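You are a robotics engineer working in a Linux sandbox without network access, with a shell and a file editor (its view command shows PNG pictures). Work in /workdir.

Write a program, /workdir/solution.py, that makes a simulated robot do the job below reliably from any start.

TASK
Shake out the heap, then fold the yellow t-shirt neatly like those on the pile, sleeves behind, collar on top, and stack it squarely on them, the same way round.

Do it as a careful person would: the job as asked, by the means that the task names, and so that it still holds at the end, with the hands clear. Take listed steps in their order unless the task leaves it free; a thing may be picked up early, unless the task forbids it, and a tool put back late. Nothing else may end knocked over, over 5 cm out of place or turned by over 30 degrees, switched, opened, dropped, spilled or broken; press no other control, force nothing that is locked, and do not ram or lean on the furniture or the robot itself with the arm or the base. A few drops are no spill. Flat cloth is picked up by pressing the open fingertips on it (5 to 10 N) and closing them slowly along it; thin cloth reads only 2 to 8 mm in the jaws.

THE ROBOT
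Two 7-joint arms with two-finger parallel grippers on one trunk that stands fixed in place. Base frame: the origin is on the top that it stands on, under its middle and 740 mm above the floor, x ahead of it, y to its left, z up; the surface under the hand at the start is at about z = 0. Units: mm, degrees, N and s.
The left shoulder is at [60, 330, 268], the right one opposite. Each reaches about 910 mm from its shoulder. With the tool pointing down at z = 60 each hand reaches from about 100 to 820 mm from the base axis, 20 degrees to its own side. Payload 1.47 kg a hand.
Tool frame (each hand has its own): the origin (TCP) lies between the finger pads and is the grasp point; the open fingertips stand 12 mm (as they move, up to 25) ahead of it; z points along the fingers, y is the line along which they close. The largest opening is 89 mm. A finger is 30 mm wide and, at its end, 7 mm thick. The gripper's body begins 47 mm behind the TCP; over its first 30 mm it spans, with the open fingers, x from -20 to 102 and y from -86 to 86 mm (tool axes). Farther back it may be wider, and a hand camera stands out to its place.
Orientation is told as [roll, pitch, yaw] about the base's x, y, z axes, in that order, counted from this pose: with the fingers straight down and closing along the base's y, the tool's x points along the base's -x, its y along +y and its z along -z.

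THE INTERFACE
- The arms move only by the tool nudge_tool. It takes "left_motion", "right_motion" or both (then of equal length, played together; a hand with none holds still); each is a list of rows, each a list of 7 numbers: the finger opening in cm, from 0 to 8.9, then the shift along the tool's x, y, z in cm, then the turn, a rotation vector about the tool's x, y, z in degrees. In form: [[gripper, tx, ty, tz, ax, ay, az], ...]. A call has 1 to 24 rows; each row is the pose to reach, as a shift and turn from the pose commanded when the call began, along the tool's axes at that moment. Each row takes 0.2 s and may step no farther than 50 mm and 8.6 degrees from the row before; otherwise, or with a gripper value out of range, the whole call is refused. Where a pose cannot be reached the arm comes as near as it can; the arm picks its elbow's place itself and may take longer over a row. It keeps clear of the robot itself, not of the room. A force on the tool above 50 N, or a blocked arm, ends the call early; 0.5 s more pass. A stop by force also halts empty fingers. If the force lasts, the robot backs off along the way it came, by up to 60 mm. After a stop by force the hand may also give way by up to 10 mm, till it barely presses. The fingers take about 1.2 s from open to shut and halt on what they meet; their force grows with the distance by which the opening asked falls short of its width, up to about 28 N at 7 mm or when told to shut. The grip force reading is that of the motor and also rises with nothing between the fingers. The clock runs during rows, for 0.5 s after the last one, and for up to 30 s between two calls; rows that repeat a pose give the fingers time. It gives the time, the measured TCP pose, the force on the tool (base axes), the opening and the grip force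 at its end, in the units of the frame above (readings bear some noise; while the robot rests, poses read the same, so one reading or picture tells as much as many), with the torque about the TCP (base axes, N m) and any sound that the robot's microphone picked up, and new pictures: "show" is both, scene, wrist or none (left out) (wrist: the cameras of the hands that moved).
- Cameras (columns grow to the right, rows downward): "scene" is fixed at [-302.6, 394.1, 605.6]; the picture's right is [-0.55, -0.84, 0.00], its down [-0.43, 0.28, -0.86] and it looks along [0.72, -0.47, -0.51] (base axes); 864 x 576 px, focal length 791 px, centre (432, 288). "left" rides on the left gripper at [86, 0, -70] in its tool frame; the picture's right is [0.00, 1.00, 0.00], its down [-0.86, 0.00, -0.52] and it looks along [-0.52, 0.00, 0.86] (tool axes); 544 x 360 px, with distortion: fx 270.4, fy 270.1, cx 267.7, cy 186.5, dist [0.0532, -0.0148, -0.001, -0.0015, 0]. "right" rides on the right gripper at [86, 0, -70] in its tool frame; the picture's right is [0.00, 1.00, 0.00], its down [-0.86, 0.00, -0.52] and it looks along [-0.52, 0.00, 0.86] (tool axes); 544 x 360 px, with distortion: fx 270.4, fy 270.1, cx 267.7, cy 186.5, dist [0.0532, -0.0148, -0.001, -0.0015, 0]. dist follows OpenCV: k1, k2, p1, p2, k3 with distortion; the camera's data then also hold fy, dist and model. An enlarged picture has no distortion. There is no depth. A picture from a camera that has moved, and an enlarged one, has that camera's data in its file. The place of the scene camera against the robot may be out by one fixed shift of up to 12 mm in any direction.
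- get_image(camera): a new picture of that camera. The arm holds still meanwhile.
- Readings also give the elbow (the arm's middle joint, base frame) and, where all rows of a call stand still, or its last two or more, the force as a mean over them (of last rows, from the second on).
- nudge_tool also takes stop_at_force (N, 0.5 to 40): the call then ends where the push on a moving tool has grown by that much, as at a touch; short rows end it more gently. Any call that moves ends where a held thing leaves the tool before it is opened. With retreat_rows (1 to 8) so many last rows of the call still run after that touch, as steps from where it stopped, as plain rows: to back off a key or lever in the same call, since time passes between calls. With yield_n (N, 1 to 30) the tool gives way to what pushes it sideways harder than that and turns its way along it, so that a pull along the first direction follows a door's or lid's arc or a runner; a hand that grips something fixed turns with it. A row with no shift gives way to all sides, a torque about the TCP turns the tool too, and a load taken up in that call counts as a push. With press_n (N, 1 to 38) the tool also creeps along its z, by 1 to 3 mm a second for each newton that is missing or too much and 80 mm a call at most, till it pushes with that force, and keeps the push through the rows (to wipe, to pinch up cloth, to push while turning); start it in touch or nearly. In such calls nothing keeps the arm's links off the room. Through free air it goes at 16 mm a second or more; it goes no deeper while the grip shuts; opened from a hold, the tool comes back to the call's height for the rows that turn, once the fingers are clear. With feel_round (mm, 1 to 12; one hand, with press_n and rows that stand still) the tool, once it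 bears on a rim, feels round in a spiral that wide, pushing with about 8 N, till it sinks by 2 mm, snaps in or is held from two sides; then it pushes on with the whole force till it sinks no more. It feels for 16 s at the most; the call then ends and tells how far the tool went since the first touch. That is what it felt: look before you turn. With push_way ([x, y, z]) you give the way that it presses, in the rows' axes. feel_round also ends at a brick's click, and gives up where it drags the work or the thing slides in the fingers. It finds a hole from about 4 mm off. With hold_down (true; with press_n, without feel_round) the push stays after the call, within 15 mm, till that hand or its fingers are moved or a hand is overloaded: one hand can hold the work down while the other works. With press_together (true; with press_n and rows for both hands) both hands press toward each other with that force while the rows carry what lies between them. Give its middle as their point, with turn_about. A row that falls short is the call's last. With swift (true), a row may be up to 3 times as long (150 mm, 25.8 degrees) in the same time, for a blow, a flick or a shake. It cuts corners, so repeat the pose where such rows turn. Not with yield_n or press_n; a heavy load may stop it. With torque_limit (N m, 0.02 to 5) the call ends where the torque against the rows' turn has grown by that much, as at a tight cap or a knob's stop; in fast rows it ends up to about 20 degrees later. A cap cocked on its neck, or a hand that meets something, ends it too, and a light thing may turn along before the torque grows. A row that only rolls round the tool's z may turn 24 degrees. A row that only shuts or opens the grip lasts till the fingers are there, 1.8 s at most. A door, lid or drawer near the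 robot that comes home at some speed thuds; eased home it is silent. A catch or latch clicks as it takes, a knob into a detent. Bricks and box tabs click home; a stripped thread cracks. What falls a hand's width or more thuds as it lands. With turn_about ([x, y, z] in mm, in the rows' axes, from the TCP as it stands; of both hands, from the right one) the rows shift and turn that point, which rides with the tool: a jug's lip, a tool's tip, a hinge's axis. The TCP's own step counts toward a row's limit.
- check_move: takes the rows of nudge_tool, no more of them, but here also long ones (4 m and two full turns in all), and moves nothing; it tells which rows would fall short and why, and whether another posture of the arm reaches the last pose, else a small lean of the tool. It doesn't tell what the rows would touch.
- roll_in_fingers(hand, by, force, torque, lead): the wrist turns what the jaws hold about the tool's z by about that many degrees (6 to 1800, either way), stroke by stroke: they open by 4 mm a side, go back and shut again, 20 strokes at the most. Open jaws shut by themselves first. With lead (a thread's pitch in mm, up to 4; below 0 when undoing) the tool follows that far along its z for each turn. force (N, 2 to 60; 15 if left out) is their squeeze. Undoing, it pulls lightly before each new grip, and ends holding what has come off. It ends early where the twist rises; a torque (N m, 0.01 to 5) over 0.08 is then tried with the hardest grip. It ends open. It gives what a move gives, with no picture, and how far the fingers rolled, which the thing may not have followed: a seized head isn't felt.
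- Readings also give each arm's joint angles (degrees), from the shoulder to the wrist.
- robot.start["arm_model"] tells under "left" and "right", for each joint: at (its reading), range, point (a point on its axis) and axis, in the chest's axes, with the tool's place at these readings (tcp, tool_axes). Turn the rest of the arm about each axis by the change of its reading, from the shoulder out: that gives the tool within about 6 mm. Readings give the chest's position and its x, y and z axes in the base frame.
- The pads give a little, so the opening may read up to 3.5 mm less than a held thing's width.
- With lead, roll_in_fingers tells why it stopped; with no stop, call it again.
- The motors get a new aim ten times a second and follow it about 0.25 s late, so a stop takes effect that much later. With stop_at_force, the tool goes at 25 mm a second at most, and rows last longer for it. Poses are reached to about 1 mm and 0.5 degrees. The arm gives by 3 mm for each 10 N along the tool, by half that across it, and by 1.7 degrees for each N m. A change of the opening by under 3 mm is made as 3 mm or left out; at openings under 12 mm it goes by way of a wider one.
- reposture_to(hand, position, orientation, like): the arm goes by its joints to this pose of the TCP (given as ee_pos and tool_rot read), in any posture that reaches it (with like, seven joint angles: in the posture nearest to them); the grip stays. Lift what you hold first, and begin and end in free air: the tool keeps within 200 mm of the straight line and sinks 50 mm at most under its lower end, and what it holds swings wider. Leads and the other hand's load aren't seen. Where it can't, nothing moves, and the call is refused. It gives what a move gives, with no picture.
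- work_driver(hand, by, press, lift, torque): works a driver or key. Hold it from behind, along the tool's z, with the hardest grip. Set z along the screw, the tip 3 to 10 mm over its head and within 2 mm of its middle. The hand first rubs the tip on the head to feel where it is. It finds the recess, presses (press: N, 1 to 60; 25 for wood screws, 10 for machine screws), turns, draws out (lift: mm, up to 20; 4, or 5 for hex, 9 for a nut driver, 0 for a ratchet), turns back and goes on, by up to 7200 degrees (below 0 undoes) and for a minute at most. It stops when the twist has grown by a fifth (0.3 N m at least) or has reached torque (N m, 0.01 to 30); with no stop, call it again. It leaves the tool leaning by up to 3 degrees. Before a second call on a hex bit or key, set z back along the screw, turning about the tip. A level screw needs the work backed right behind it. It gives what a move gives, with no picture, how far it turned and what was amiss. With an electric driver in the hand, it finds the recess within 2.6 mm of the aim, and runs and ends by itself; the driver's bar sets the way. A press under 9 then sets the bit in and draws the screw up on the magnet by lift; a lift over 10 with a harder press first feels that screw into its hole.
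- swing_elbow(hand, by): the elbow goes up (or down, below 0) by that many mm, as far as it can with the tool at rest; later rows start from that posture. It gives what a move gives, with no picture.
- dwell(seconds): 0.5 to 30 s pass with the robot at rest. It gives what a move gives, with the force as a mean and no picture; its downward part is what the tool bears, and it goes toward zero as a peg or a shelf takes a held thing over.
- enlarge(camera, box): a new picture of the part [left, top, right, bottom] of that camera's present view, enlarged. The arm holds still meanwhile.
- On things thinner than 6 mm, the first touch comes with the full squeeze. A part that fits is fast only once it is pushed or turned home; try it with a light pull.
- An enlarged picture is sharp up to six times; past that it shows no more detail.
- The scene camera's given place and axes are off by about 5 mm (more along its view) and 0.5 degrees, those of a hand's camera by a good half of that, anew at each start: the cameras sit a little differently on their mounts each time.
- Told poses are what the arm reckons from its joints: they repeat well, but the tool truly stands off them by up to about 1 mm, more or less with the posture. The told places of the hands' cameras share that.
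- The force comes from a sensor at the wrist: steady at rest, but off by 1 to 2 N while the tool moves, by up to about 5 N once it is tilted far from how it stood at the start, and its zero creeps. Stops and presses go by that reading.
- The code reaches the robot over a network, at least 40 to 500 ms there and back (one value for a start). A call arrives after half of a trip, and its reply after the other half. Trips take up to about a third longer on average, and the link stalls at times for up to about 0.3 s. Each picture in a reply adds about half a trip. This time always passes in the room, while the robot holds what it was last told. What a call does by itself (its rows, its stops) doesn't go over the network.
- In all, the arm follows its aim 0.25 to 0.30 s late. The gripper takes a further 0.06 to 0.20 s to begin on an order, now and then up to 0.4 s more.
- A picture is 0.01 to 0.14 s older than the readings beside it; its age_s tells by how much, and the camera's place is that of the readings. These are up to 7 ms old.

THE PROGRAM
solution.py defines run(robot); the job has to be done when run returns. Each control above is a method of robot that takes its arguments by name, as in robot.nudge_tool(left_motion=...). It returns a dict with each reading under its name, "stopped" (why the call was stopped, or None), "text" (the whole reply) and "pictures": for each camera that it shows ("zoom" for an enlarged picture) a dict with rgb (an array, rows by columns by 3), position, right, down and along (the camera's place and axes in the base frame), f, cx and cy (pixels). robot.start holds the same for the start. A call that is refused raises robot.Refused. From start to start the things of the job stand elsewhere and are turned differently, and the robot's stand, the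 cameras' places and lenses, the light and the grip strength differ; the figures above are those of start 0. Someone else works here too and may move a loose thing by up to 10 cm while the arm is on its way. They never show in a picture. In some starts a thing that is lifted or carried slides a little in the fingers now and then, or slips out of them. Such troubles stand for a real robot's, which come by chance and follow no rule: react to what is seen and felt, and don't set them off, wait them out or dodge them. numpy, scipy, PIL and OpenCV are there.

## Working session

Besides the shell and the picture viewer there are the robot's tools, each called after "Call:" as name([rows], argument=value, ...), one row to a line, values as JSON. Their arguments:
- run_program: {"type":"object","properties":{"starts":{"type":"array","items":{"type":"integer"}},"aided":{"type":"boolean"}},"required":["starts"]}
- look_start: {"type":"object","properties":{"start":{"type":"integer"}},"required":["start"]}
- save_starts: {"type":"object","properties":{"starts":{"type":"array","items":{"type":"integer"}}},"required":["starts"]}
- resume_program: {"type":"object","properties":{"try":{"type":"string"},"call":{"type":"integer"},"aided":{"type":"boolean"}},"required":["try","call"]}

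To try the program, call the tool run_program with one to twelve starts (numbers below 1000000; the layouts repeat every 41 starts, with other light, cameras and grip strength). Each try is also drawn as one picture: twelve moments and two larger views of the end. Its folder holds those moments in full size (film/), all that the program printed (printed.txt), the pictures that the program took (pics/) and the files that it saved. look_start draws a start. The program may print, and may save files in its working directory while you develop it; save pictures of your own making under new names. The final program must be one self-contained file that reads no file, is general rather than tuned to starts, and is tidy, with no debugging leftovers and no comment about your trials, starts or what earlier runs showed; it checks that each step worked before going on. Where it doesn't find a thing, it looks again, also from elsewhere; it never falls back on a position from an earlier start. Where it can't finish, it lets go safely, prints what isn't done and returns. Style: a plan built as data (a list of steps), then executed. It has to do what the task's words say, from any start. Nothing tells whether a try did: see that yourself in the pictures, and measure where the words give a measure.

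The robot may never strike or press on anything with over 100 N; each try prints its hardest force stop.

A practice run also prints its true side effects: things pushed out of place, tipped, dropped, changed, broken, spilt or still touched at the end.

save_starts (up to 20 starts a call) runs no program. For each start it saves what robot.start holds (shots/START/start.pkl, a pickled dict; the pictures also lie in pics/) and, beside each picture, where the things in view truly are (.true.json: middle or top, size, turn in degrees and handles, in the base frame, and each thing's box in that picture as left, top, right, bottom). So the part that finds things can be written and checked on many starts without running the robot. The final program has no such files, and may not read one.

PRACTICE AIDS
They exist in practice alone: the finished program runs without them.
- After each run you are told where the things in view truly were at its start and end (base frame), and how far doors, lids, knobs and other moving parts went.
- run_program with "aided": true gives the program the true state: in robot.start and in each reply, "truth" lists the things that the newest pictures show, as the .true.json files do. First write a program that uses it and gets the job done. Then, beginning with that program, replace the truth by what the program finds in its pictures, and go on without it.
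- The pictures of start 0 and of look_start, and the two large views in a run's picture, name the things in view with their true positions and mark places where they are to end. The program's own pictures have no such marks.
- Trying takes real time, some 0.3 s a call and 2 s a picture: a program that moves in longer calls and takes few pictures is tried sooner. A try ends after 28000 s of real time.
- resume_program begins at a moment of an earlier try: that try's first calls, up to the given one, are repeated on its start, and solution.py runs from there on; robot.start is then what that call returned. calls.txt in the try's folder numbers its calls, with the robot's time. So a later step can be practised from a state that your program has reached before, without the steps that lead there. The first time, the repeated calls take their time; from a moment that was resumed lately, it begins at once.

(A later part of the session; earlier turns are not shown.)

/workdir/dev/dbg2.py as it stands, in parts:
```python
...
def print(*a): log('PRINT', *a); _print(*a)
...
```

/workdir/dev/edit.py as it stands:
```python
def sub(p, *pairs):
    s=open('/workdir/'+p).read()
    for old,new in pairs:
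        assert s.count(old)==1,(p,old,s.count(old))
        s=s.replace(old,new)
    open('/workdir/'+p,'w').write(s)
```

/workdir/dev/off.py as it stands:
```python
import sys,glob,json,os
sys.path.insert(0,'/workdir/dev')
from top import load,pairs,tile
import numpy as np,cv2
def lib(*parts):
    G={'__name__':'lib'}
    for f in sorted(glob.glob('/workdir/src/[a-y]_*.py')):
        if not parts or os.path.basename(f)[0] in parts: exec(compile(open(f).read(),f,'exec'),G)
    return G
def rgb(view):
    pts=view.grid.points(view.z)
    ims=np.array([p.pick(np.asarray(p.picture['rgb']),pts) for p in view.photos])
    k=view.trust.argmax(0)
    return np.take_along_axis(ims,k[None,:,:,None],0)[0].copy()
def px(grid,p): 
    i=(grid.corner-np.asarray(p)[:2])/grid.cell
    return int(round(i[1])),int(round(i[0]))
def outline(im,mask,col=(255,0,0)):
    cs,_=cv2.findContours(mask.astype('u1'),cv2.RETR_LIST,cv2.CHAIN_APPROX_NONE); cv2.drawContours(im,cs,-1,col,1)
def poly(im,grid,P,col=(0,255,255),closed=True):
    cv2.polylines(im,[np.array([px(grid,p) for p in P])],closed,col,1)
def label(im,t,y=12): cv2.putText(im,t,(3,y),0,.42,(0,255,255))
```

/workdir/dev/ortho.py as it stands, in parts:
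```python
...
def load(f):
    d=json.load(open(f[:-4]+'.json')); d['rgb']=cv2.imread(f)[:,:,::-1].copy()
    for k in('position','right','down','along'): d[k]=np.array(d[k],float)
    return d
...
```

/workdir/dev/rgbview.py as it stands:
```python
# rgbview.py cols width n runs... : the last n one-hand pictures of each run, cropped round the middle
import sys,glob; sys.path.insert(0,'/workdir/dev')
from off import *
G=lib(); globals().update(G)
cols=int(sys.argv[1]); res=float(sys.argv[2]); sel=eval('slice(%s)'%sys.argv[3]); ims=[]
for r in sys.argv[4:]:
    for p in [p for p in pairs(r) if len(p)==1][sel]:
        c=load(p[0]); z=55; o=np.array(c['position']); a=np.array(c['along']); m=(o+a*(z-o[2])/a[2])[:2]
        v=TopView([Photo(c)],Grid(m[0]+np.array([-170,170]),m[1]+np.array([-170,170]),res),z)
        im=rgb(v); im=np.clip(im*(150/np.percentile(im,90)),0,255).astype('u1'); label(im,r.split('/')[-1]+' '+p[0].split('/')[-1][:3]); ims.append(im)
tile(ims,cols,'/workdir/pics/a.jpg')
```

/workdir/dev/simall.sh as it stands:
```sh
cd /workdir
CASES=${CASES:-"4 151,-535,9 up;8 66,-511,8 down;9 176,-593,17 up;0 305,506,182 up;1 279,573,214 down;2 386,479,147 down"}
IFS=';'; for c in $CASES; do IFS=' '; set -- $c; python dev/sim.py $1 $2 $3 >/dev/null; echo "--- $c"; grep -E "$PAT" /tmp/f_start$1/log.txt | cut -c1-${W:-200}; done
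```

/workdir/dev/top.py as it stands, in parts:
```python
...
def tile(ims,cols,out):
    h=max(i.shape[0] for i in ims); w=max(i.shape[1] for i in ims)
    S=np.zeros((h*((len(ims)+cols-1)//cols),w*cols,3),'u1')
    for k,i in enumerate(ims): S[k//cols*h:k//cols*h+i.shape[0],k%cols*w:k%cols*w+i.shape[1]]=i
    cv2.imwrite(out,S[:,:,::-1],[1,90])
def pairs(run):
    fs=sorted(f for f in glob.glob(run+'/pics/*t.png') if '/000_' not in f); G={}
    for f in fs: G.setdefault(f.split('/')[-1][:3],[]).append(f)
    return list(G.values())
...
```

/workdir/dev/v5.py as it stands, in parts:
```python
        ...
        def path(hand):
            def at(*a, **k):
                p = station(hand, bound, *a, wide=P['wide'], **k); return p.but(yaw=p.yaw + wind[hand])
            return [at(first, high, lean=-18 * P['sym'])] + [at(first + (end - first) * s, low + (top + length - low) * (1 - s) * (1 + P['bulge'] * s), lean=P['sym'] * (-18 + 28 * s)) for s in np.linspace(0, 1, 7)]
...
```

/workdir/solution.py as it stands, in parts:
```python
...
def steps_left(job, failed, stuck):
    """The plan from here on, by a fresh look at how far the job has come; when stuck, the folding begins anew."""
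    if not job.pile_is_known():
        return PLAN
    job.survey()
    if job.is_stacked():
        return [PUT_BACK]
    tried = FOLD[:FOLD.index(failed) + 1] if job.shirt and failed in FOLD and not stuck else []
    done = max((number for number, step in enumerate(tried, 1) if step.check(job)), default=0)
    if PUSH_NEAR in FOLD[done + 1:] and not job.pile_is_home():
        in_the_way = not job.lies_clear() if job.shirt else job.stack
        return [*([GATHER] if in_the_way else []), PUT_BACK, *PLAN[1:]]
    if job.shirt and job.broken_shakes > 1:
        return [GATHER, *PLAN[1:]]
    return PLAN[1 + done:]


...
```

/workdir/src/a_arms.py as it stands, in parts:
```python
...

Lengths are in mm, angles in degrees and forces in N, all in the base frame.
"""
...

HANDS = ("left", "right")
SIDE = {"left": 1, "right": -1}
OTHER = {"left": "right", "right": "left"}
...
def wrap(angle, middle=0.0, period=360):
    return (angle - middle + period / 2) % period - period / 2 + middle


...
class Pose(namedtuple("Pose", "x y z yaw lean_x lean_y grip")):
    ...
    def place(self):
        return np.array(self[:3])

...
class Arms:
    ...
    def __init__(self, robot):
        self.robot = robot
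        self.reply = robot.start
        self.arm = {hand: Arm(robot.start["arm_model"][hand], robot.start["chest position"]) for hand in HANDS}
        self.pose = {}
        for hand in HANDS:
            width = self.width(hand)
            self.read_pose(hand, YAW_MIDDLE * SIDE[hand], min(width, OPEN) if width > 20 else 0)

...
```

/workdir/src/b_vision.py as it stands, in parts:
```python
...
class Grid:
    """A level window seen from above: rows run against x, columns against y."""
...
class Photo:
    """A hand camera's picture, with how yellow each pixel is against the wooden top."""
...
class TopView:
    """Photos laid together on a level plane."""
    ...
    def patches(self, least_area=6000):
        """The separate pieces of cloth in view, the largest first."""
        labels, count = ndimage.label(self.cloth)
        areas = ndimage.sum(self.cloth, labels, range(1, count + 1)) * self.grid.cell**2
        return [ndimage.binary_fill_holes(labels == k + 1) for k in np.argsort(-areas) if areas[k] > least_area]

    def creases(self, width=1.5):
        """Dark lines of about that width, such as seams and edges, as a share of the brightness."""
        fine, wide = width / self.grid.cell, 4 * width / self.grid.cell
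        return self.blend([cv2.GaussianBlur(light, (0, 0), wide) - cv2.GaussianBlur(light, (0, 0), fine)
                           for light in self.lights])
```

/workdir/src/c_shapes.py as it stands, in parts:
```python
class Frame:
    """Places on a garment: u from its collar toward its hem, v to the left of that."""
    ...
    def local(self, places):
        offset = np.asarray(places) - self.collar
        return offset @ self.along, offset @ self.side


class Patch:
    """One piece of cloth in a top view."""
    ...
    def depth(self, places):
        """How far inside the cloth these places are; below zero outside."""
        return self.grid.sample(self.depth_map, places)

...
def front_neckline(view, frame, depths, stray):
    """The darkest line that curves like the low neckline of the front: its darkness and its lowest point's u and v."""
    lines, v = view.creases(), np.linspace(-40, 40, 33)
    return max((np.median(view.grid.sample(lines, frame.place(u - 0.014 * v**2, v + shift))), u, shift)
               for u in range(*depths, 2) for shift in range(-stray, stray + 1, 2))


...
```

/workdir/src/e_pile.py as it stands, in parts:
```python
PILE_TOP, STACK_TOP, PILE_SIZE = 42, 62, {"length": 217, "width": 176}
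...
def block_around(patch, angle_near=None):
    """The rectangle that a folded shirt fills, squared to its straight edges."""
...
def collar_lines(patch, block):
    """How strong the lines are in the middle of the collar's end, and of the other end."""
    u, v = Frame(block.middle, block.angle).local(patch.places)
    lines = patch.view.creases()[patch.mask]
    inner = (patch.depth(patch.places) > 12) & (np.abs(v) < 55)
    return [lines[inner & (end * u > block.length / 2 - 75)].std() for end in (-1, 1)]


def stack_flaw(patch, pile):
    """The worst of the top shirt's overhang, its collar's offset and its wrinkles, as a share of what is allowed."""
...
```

View /workdir/pics/a.jpg

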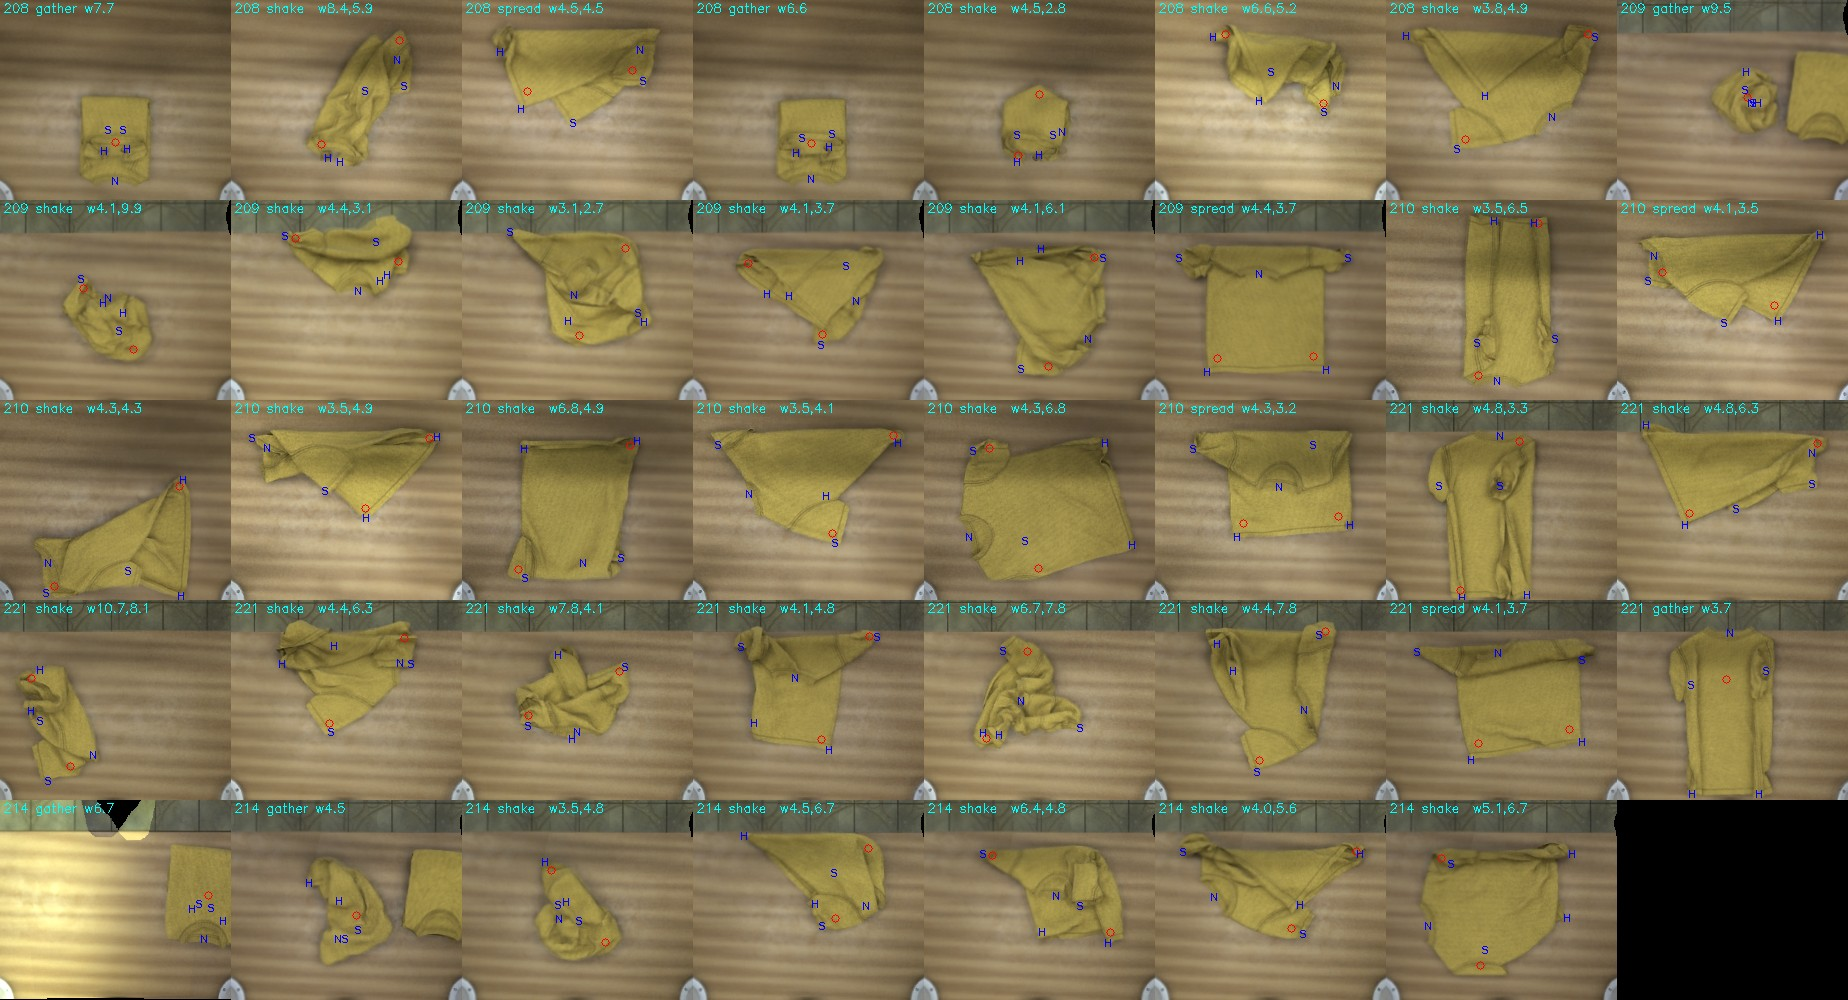

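```bash
cd /workdir && cat > /tmp/e.py <<'E'
from edit import sub
sub('src/a_arms.py',
('''Lengths are in mm, angles''','''PLAN, at the end of this file, lists the steps, each with the check that tells whether it has worked. Both hands are
needed to lay the shirt down and only one reaches the pile, so the pile is slid near for that and slid back afterwards.
Lengths are in mm, angles'''),
('''HANDS = ("left", "right")
''','''# Poses, and moving the arms

HANDS = ("left", "right")
'''))
for f,t in (('b_vision','Top views made from the hands\' pictures'),('c_shapes','The shirt\'s shape'),('d_hands','Reaching and pinching'),('e_pile','Finding and sliding the pile'),('f_folder','Shaking, folding and stacking'),('g_job','The plan')):
    p=f'src/{f}.py'; s=open(p).read()
    assert s.startswith('\n\n')
    first=s[2:]
    open(p,'w').write('\n\n# '+t+'\n\n'+('\n' if first.startswith(('def ','class ')) else '')+first)
E
PYTHONPATH=dev python /tmp/e.py; cat src/[a-y]_*.py > solution.py; python -c "
import ast;ast.parse(open('solution.py').read())"; head -22 solution.py; grep -n "^#" -B2 -A3 solution.py | head -70; awk 'length>120' solution.py; grep -nE "open\(|truth|log\(" solution.py; cp solution.py old/final_049.py; CASES="4 151,-535,9 up;0 305,506,182 up" X=v4 PAT='why|PRINT|FAILED|Error|END|LEFT|Trace' bash dev/simall.sh
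```

```text
"""Shakes out a heaped t-shirt, folds it and stacks it on a pile of folded ones.

PLAN, at the end of this file, lists the steps, each with the check that tells whether it has worked. Both hands are
needed to lay the shirt down and only one reaches the pile, so the pile is slid near for that and slid back afterwards.
Lengths are in mm, angles in degrees and forces in N, all in the base frame.
"""
from collections import namedtuple
from contextlib import suppress
from functools import partial

import cv2
import numpy as np
from scipy import ndimage, optimize
from scipy.spatial.transform import Rotation

# Poses, and moving the arms

HANDS = ("left", "right")
SIDE = {"left": 1, "right": -1}
OTHER = {"left": "right", "right": "left"}
SHOULDER = {hand: np.array([60.0, 330.0 * SIDE[hand]]) for hand in HANDS}
DOWN = np.diag([-1.0, 1.0, -1.0])
14-from scipy.spatial.transform import Rotation
15-
16:# Poses, and moving the arms
17-
18-HANDS = ("left", "right")
19-SIDE = {"left": 1, "right": -1}
--
286-
287-
288:# Top views made from the hands' pictures
289-
290-
291-def project(picture, points):
--
393-
394-
395:# The shirt's shape
396-
397-
398-class Frame:
--
507-
508-
509:# Reaching and pinching
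510-
511-PINCH_FORCE = 8
512-AMPLE_ROOM = 18
--
709-
710-
711:# Finding and sliding the pile
712-
713-PILE_TOP, STACK_TOP, PILE_SIZE = 42, 62, {"length": 217, "width": 176}
714-
--
943-
944-
945:# Shaking, folding and stacking
946-
947-HANG_X = 310
948-SLEEVE_HANG, HEM_HANG = 410, 465
--
1193-
1194-
1195:# The plan
1196-
1197-BENCH = Grid((20, 620), (-390, 390), 1.5)
1198-ROOM = Grid((-150, 620), (-800, 800), 4)
342:        self.light = np.log(rgb[..., 0] + rgb[..., 1])
343:        self.green = np.log(rgb[..., 1] / rgb[..., 0])
344:        tint = self.green + np.log(rgb[..., 1] / rgb[..., 2])
--- 4 151,-535,9 up
END
--- 0 305,506,182 up
END
```

Call:
run_program(starts=[222,230,31,32,33,34,35,36,37,38,39,40])

```text
start 222: the program ran to its end; ended at 379 s after 158 calls; force stops 0; side effects: none; picture: runs/049_start222/film.png
truly, at the start (base frame, mm): yellow t-shirt middle [241.0, -48.0, 32.0], its own corners (two of the hem, then the upper outer ends) [[237.0, 31.0, 1.0], [246.0, -41.0, 1.0], [143.0, -97.0, 1.0], [318.0, 7.0, 1.0]], the middle of its top edge [219.0, -132.0, 5.0], 21% lying open; folded yellow t-shirt middle [176.0, -502.0, 31.0], turned 94.0 degrees
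truly, at the end (base frame, mm): yellow t-shirt middle [175.0, -505.0, 53.0], its own corners (two of the hem, then the upper outer ends) [[108.0, -556.0, 46.0], [105.0, -474.0, 53.0], [109.0, -533.0, 47.0], [111.0, -503.0, 58.0]], the middle of its top edge [54.0, -511.0, 33.0], 32% lying open; folded yellow t-shirt middle [172.0, -502.0, 31.0], turned 95.0 degrees; folded yellow t-shirt middle [164.0, -504.0, 10.0], turned 93.0 degrees

start 230: the program ran to its end; ended at 338 s after 142 calls; force stops 0; side effects: none; picture: runs/049_start230/film.png
truly, at the start (base frame, mm): yellow t-shirt middle [227.0, 42.0, 32.0], its own corners (two of the hem, then the upper outer ends) [[223.0, 121.0, 1.0], [232.0, 49.0, 1.0], [129.0, -7.0, 1.0], [304.0, 97.0, 1.0]], the middle of its top edge [205.0, -42.0, 5.0], 20% lying open; folded yellow t-shirt middle [311.0, 483.0, 31.0], turned -72.0 degrees; folded yellow t-shirt middle [320.0, 494.0, 10.0], turned -74.0 degrees
truly, at the end (base frame, mm): yellow t-shirt middle [294.0, 483.0, 55.0], its own corners (two of the hem, then the upper outer ends) [[331.0, 577.0, 45.0], [365.0, 468.0, 47.0], [333.0, 455.0, 54.0], [342.0, 494.0, 62.0]], the middle of its top edge [418.0, 523.0, 40.0], 32% lying open

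start 31: the program ran to its end; ended at 385 s after 161 calls; force stops 0; side effects: none; picture: runs/049_start31/film.png
truly, at the start (base frame, mm): yellow t-shirt middle [209.0, 48.0, 32.0], its own corners (two of the hem, then the upper outer ends) [[213.0, -31.0, 1.0], [204.0, 41.0, 1.0], [307.0, 98.0, 1.0], [132.0, -7.0, 1.0]], the middle of its top edge [231.0, 132.0, 5.0], 21% lying open; folded yellow t-shirt middle [345.0, 518.0, 31.0], turned -117.0 degrees; folded yellow t-shirt middle [354.0, 522.0, 10.0], turned -120.0 degrees
truly, at the end (base frame, mm): yellow t-shirt middle [343.0, 516.0, 56.0], its own corners (two of the hem, then the upper outer ends) [[422.0, 525.0, 53.0], [376.0, 436.0, 47.0], [339.0, 461.0, 64.0], [365.0, 529.0, 51.0]], the middle of its top edge [464.0, 468.0, 39.0], 31% lying open; folded yellow t-shirt middle [355.0, 513.0, 31.0], turned -116.0 degrees; folded yellow t-shirt middle [358.0, 513.0, 10.0], turned -116.0 degrees

start 32: the program ran to its end; ended at 417 s after 155 calls; force stops 0; side effects: none; picture: runs/049_start32/film.png
truly, at the start (base frame, mm): yellow t-shirt middle [241.0, 2.0, 32.0], its own corners (two of the hem, then the upper outer ends) [[237.0, 81.0, 1.0], [246.0, 9.0, 1.0], [143.0, -47.0, 1.0], [318.0, 57.0, 1.0]], the middle of its top edge [219.0, -82.0, 5.0], 21% lying open
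truly, at the end (base frame, mm): yellow t-shirt middle [117.0, -523.0, 55.0], its own corners (two of the hem, then the upper outer ends) [[72.0, -582.0, 56.0], [58.0, -515.0, 56.0], [93.0, -506.0, 54.0], [75.0, -566.0, 56.0]], the middle of its top edge [5.0, -567.0, 43.0], 30% lying open; folded yellow t-shirt middle [101.0, -524.0, 31.0], turned 113.0 degrees; folded yellow t-shirt middle [97.0, -526.0, 10.0], turned 111.0 degrees

start 33: the program ran to its end; ended at 293 s after 120 calls; force stops 0; side effects: none; picture: runs/049_start33/film.png
truly, at the start (base frame, mm): yellow t-shirt middle [223.0, 8.0, 32.0], its own corners (two of the hem, then the upper outer ends) [[227.0, -71.0, 1.0], [218.0, 1.0, 1.0], [321.0, 57.0, 1.0], [146.0, -47.0, 1.0]], the middle of its top edge [245.0, 92.0, 5.0], 20% lying open
truly, at the end (base frame, mm): yellow t-shirt middle [142.0, -543.0, 55.0], its own corners (two of the hem, then the upper outer ends) [[57.0, -572.0, 55.0], [80.0, -487.0, 52.0], [93.0, -506.0, 52.0], [105.0, -561.0, 57.0]], the middle of its top edge [24.0, -528.0, 42.0], 30% lying open; folded yellow t-shirt middle [135.0, -546.0, 31.0], turned 81.0 degrees; folded yellow t-shirt middle [130.0, -537.0, 10.0], turned 80.0 degrees

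start 34: the program ran to its end; ended at 324 s after 142 calls; force stops 0; side effects: none; picture: runs/049_start34/film.png
truly, at the start (base frame, mm): yellow t-shirt middle [227.0, 42.0, 32.0], its own corners (two of the hem, then the upper outer ends) [[223.0, 121.0, 1.0], [232.0, 49.0, 1.0], [129.0, -7.0, 1.0], [304.0, 97.0, 1.0]], the middle of its top edge [205.0, -42.0, 5.0], 20% lying open; folded yellow t-shirt middle [371.0, 503.0, 31.0], turned -113.0 degrees; folded yellow t-shirt middle [380.0, 508.0, 10.0], turned -116.0 degrees
truly, at the end (base frame, mm): yellow t-shirt middle [362.0, 508.0, 54.0], its own corners (two of the hem, then the upper outer ends) [[459.0, 527.0, 46.0], [392.0, 418.0, 57.0], [406.0, 482.0, 49.0], [398.0, 510.0, 58.0]], the middle of its top edge [483.0, 467.0, 43.0], 33% lying open; folded yellow t-shirt middle [377.0, 506.0, 31.0], turned -113.0 degrees; folded yellow t-shirt middle [384.0, 500.0, 10.0], turned -112.0 degrees

start 35: the program ran to its end; ended at 854 s after 362 calls; force stops 0; side effects: none; picture: runs/049_start35/film.png
truly, at the start (base frame, mm): yellow t-shirt middle [227.0, 42.0, 32.0], its own corners (two of the hem, then the upper outer ends) [[223.0, 121.0, 1.0], [232.0, 49.0, 1.0], [129.0, -7.0, 1.0], [304.0, 97.0, 1.0]], the middle of its top edge [205.0, -42.0, 5.0], 20% lying open; folded yellow t-shirt middle [317.0, 511.0, 31.0], turned -97.0 degrees; folded yellow t-shirt middle [327.0, 508.0, 10.0], turned -99.0 degrees
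truly, at the end (base frame, mm): yellow t-shirt middle [305.0, 517.0, 55.0], its own corners (two of the hem, then the upper outer ends) [[352.0, 552.0, 47.0], [348.0, 428.0, 46.0], [340.0, 511.0, 58.0], [331.0, 547.0, 61.0]], the middle of its top edge [443.0, 502.0, 33.0], 32% lying open
stack the shirt: it has not come out right
shake out the heap: it has not come out right
shake out the heap: it has not come out right
shake out the heap: it has not come out right

start 36: the program ran to its end; ended at 350 s after 158 calls; force stops 0; side effects: none; picture: runs/049_start36/film.png
truly, at the start (base frame, mm): yellow t-shirt middle [209.0, 48.0, 32.0], its own corners (two of the hem, then the upper outer ends) [[213.0, -31.0, 1.0], [204.0, 41.0, 1.0], [307.0, 98.0, 1.0], [132.0, -7.0, 1.0]], the middle of its top edge [231.0, 132.0, 5.0], 21% lying open; folded yellow t-shirt middle [256.0, 502.0, 31.0], turned -90.0 degrees
truly, at the end (base frame, mm): yellow t-shirt middle [228.0, 502.0, 56.0], its own corners (two of the hem, then the upper outer ends) [[290.0, 555.0, 46.0], [296.0, 454.0, 47.0], [257.0, 457.0, 58.0], [260.0, 529.0, 57.0]], the middle of its top edge [356.0, 504.0, 43.0], 29% lying open; folded yellow t-shirt middle [249.0, 499.0, 31.0], turned -88.0 degrees

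start 37: the program ran to its end; ended at 362 s after 153 calls; force stops 0; side effects: none; picture: runs/049_start37/film.png
truly, at the start (base frame, mm): yellow t-shirt middle [209.0, 48.0, 32.0], its own corners (two of the hem, then the upper outer ends) [[213.0, -31.0, 1.0], [204.0, 41.0, 1.0], [307.0, 98.0, 1.0], [132.0, -7.0, 1.0]], the middle of its top edge [231.0, 132.0, 5.0], 21% lying open; folded yellow t-shirt middle [292.0, 504.0, 31.0], turned -62.0 degrees; folded yellow t-shirt middle [298.0, 508.0, 10.0], turned -65.0 degrees
truly, at the end (base frame, mm): yellow t-shirt middle [279.0, 494.0, 56.0], its own corners (two of the hem, then the upper outer ends) [[323.0, 560.0, 46.0], [348.0, 468.0, 46.0], [337.0, 490.0, 47.0], [301.0, 511.0, 57.0]], the middle of its top edge [383.0, 569.0, 28.0], 31% lying open

start 38: the program ran to its end; ended at 325 s after 145 calls; force stops 0; side effects: none; picture: runs/049_start38/film.png
truly, at the start (base frame, mm): yellow t-shirt middle [227.0, 42.0, 32.0], its own corners (two of the hem, then the upper outer ends) [[223.0, 121.0, 1.0], [232.0, 49.0, 1.0], [129.0, -7.0, 1.0], [304.0, 97.0, 1.0]], the middle of its top edge [205.0, -42.0, 5.0], 20% lying open; folded yellow t-shirt middle [361.0, 508.0, 31.0], turned -60.0 degrees; folded yellow t-shirt middle [367.0, 513.0, 10.0], turned -63.0 degrees
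truly, at the end (base frame, mm): yellow t-shirt middle [327.0, 489.0, 56.0], its own corners (two of the hem, then the upper outer ends) [[365.0, 568.0, 46.0], [425.0, 486.0, 44.0], [349.0, 504.0, 58.0], [312.0, 526.0, 65.0]], the middle of its top edge [438.0, 552.0, 43.0], 30% lying open; folded yellow t-shirt middle [346.0, 503.0, 31.0], turned -57.0 degrees

start 39: the program ran to its end; ended at 396 s after 154 calls; force stops 0; side effects: none; picture: runs/049_start39/film.png
truly, at the start (base frame, mm): yellow t-shirt middle [241.0, 2.0, 32.0], its own corners (two of the hem, then the upper outer ends) [[237.0, 81.0, 1.0], [246.0, 9.0, 1.0], [143.0, -47.0, 1.0], [318.0, 57.0, 1.0]], the middle of its top edge [219.0, -82.0, 5.0], 21% lying open
truly, at the end (base frame, mm): yellow t-shirt middle [118.0, -559.0, 55.0], its own corners (two of the hem, then the upper outer ends) [[39.0, -592.0, 51.0], [74.0, -512.0, 44.0], [70.0, -513.0, 46.0], [69.0, -562.0, 59.0]], the middle of its top edge [-7.0, -547.0, 38.0], 31% lying open; folded yellow t-shirt middle [112.0, -560.0, 31.0], turned 85.0 degrees; folded yellow t-shirt middle [107.0, -554.0, 10.0], turned 84.0 degrees

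start 40: the program ran to its end; ended at 380 s after 158 calls; force stops 0; side effects: none; picture: runs/049_start40/film.png
truly, at the start (base frame, mm): yellow t-shirt middle [241.0, 2.0, 32.0], its own corners (two of the hem, then the upper outer ends) [[237.0, 81.0, 1.0], [246.0, 9.0, 1.0], [143.0, -47.0, 1.0], [318.0, 57.0, 1.0]], the middle of its top edge [219.0, -82.0, 5.0], 21% lying open
truly, at the end (base frame, mm): yellow t-shirt middle [104.0, -533.0, 56.0], its own corners (two of the hem, then the upper outer ends) [[32.0, -527.0, 63.0], [53.0, -464.0, 56.0], [86.0, -513.0, 52.0], [61.0, -572.0, 54.0]], the middle of its top edge [-5.0, -502.0, 43.0], 29% lying open; folded yellow t-shirt middle [85.0, -530.0, 31.0], turned 73.0 degrees; folded yellow t-shirt middle [83.0, -525.0, 10.0], turned 71.0 degrees
```

```bash
cd /workdir; ls runs/049_start31 runs/049_start31/film; cat runs/049_start3*/printed.txt; python dev/rgbview.py 4 0.75 " -1,None" runs/049_*
```

```text
runs/049_start31:
calls.txt
film
film.png
pics
printed.txt
solution.py

runs/049_start31/film:
00_0s.png
01_17s.png
02_48s.png
03_73s.png
04_95s.png
05_119s.png
06_158s.png
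07_189s.png
08_224s.png
09_268s.png
10_331s.png
11_385s.png
stack the shirt: it has not come out right
shake out the heap: it has not come out right
shake out the heap: it has not come out right
shake out the heap: it has not come out right
```

View /workdir/pics/a.jpg

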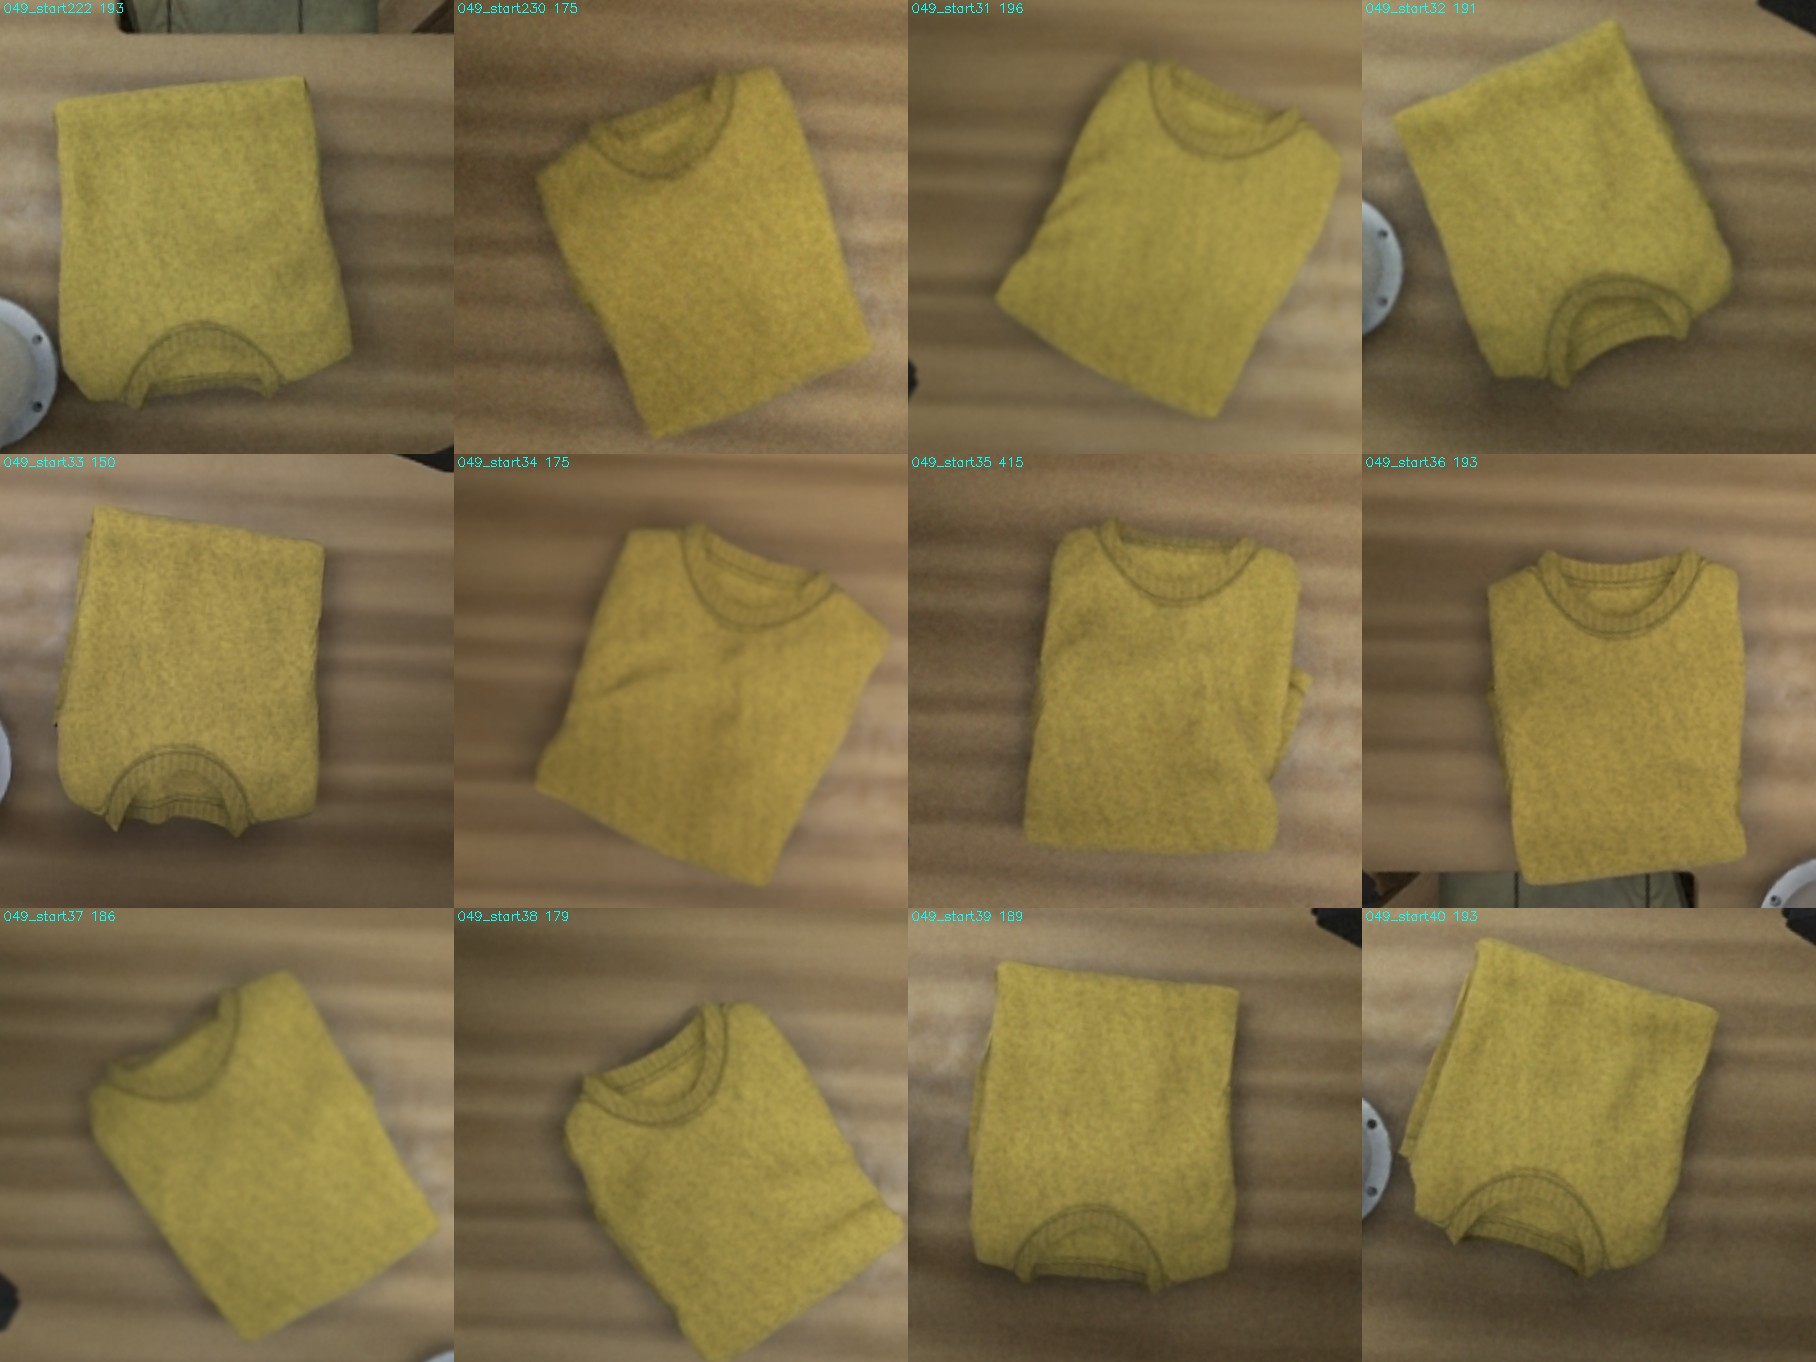

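View /workdir/runs/049_start37/film.png

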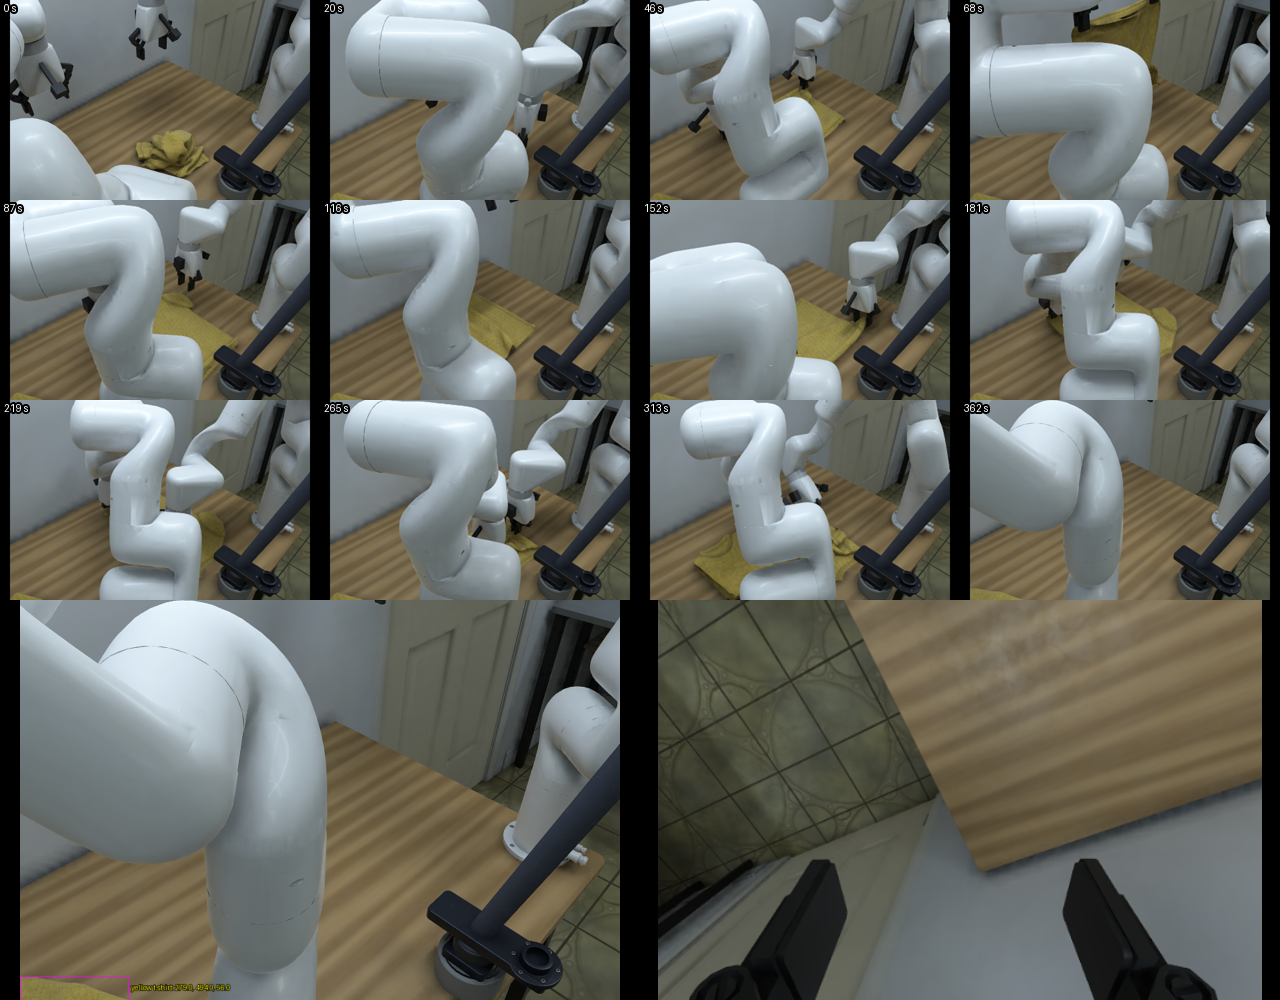

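```bash
cd /workdir && cat > dev/measure.py <<'E'
# measure.py runs... : unaided runs; the last stack against the bare pile as seen from the same place just before
import sys,re; sys.path.insert(0,'/workdir/dev')
from off import *
G=lib(); G.pop('__name__'); globals().update(G)
def patch_at(f,z,mid=None,cell=1.0):
    c=load(f); o=np.array(c['position']); a=np.array(c['along']); m=(o+a*(55-o[2])/a[2])[:2] if mid is None else mid
    v=TopView([Photo(c)],Grid(m[0]+np.array([-175,175]),m[1]+np.array([-160,160]),cell),z)
    return min((Patch(v,k) for k in v.patches(15000)),key=lambda p:np.linalg.norm(p.middle-m))
ims=[]
print(' '*14,'size L,W   d size | edges: collar fold left right | angle | collar v (pile, own) | beyond own rectangle | rough')
for r in sys.argv[1:]:
    P=pairs(r); k=max(i for i,p in enumerate(P) if len(p)==2); j=max(i for i in range(k) if len(P[i])==1)
    bare=patch_at(P[j][0],42); pile=block_around(bare,0); near,far=collar_lines(bare,pile); pile=pile._replace(angle=pile.angle+180*(far>near))
    p=patch_at(P[k+1][0],58,pile.middle); fr=Frame(pile.middle,pile.angle); b=block_around(p,pile.angle)
    u,v=fr.local(p.rim); d,nu,nv=front_neckline(p.view,fr,(-82,-10),50); own=Frame(b.middle,b.angle)
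    ou,ov=own.local(p.rim); out=np.abs(ov).max()-b.width/2
    body=(p.depth(p.places)>20)&(fr.local(p.places)[0]>nu+18); rough=np.percentile(np.abs(p.view.creases(3)[p.mask][body]),98)
    e=[-u.min()-114.5,u.max()-114.5,v.max()-94.5,-v.min()-94.5]
    print(r[5:].ljust(14),'%4.0f %4.0f  %4.0f %4.0f |'%(np.ptp(u),np.ptp(v),np.ptp(u)-229,np.ptp(v)-189),*['%5.0f'%x for x in e],'| %4.0f | %4.0f %4.0f | %4.0f | %.3f'%(wrap(b.angle-pile.angle),nv,own.local(fr.place(nu,nv))[1],out,rough),'arc u',nu, 'flaw %.2f'%stack_flaw(patch_at(P[k+1][0],62,pile.middle,1.5),pile._replace(**PILE_SIZE)))
    im=rgb(p.view); im=np.clip(im*(160/np.percentile(im,90)),0,255).astype('u1'); poly(im,p.grid,pile._replace(length=229,width=189).outline(0),(255,0,0)); label(im,r[5:]); ims.append(im)
tile(ims,6,'/workdir/pics/a.jpg')
E
python dev/measure.py runs/049_*
```

```text
               size L,W   d size | edges: collar fold left right | angle | collar v (pile, own) | beyond own rectangle | rough
049_start222    238  214     9   25 |     8     0    10    15 |    0 |    4    5 |    9 | 0.033 arc u -62 flaw 0.88
049_start230    239  201    10   12 |     4     6     5     6 |    1 |    4    5 |    5 | 0.032 arc u -60 flaw 0.51
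049_start31     237  194     8    5 |     8     1     6    -2 |   -1 |  -16  -22 |    4 | 0.027 arc u -62 flaw 0.52
049_start32     239  198    10    9 |     1     9     3     6 |    2 |    6    8 |    4 | 0.040 arc u -52 flaw 0.61
049_start33     234  201     5   12 |     5     1     8     4 |    3 |   -4   -5 |    7 | 0.030 arc u -58 flaw 0.59
049_start34     234  210     5   21 |     0     5    17     4 |   -0 |   -4  -11 |    6 | 0.045 arc u -54 flaw 0.96
049_start35     245  204    16   15 |     9     7    14     1 |   -3 |    4   -2 |   11 | 0.050 arc u -64 flaw 0.84
049_start36     246  191    17    2 |     3    13    -5     7 |    1 |   -8   -3 |    7 | 0.035 arc u -56 flaw 0.78
049_start37     236  191     7    2 |     5     2     2     0 |    2 |  -12  -13 |    5 | 0.029 arc u -68 flaw 0.57
049_start38     233  192     4    3 |    -4     8     7    -4 |   -2 |   12    5 |    5 | 0.048 arc u -42 flaw 0.57
049_start39     238  199     9   10 |     6     3     7     4 |    3 |    6    6 |    5 | 0.028 arc u -58 flaw 0.52
049_start40     222  206    -7   17 |   -11     5    16     0 |   -1 |    2   -5 |    7 | 0.040 arc u -36 flaw 0.96
```

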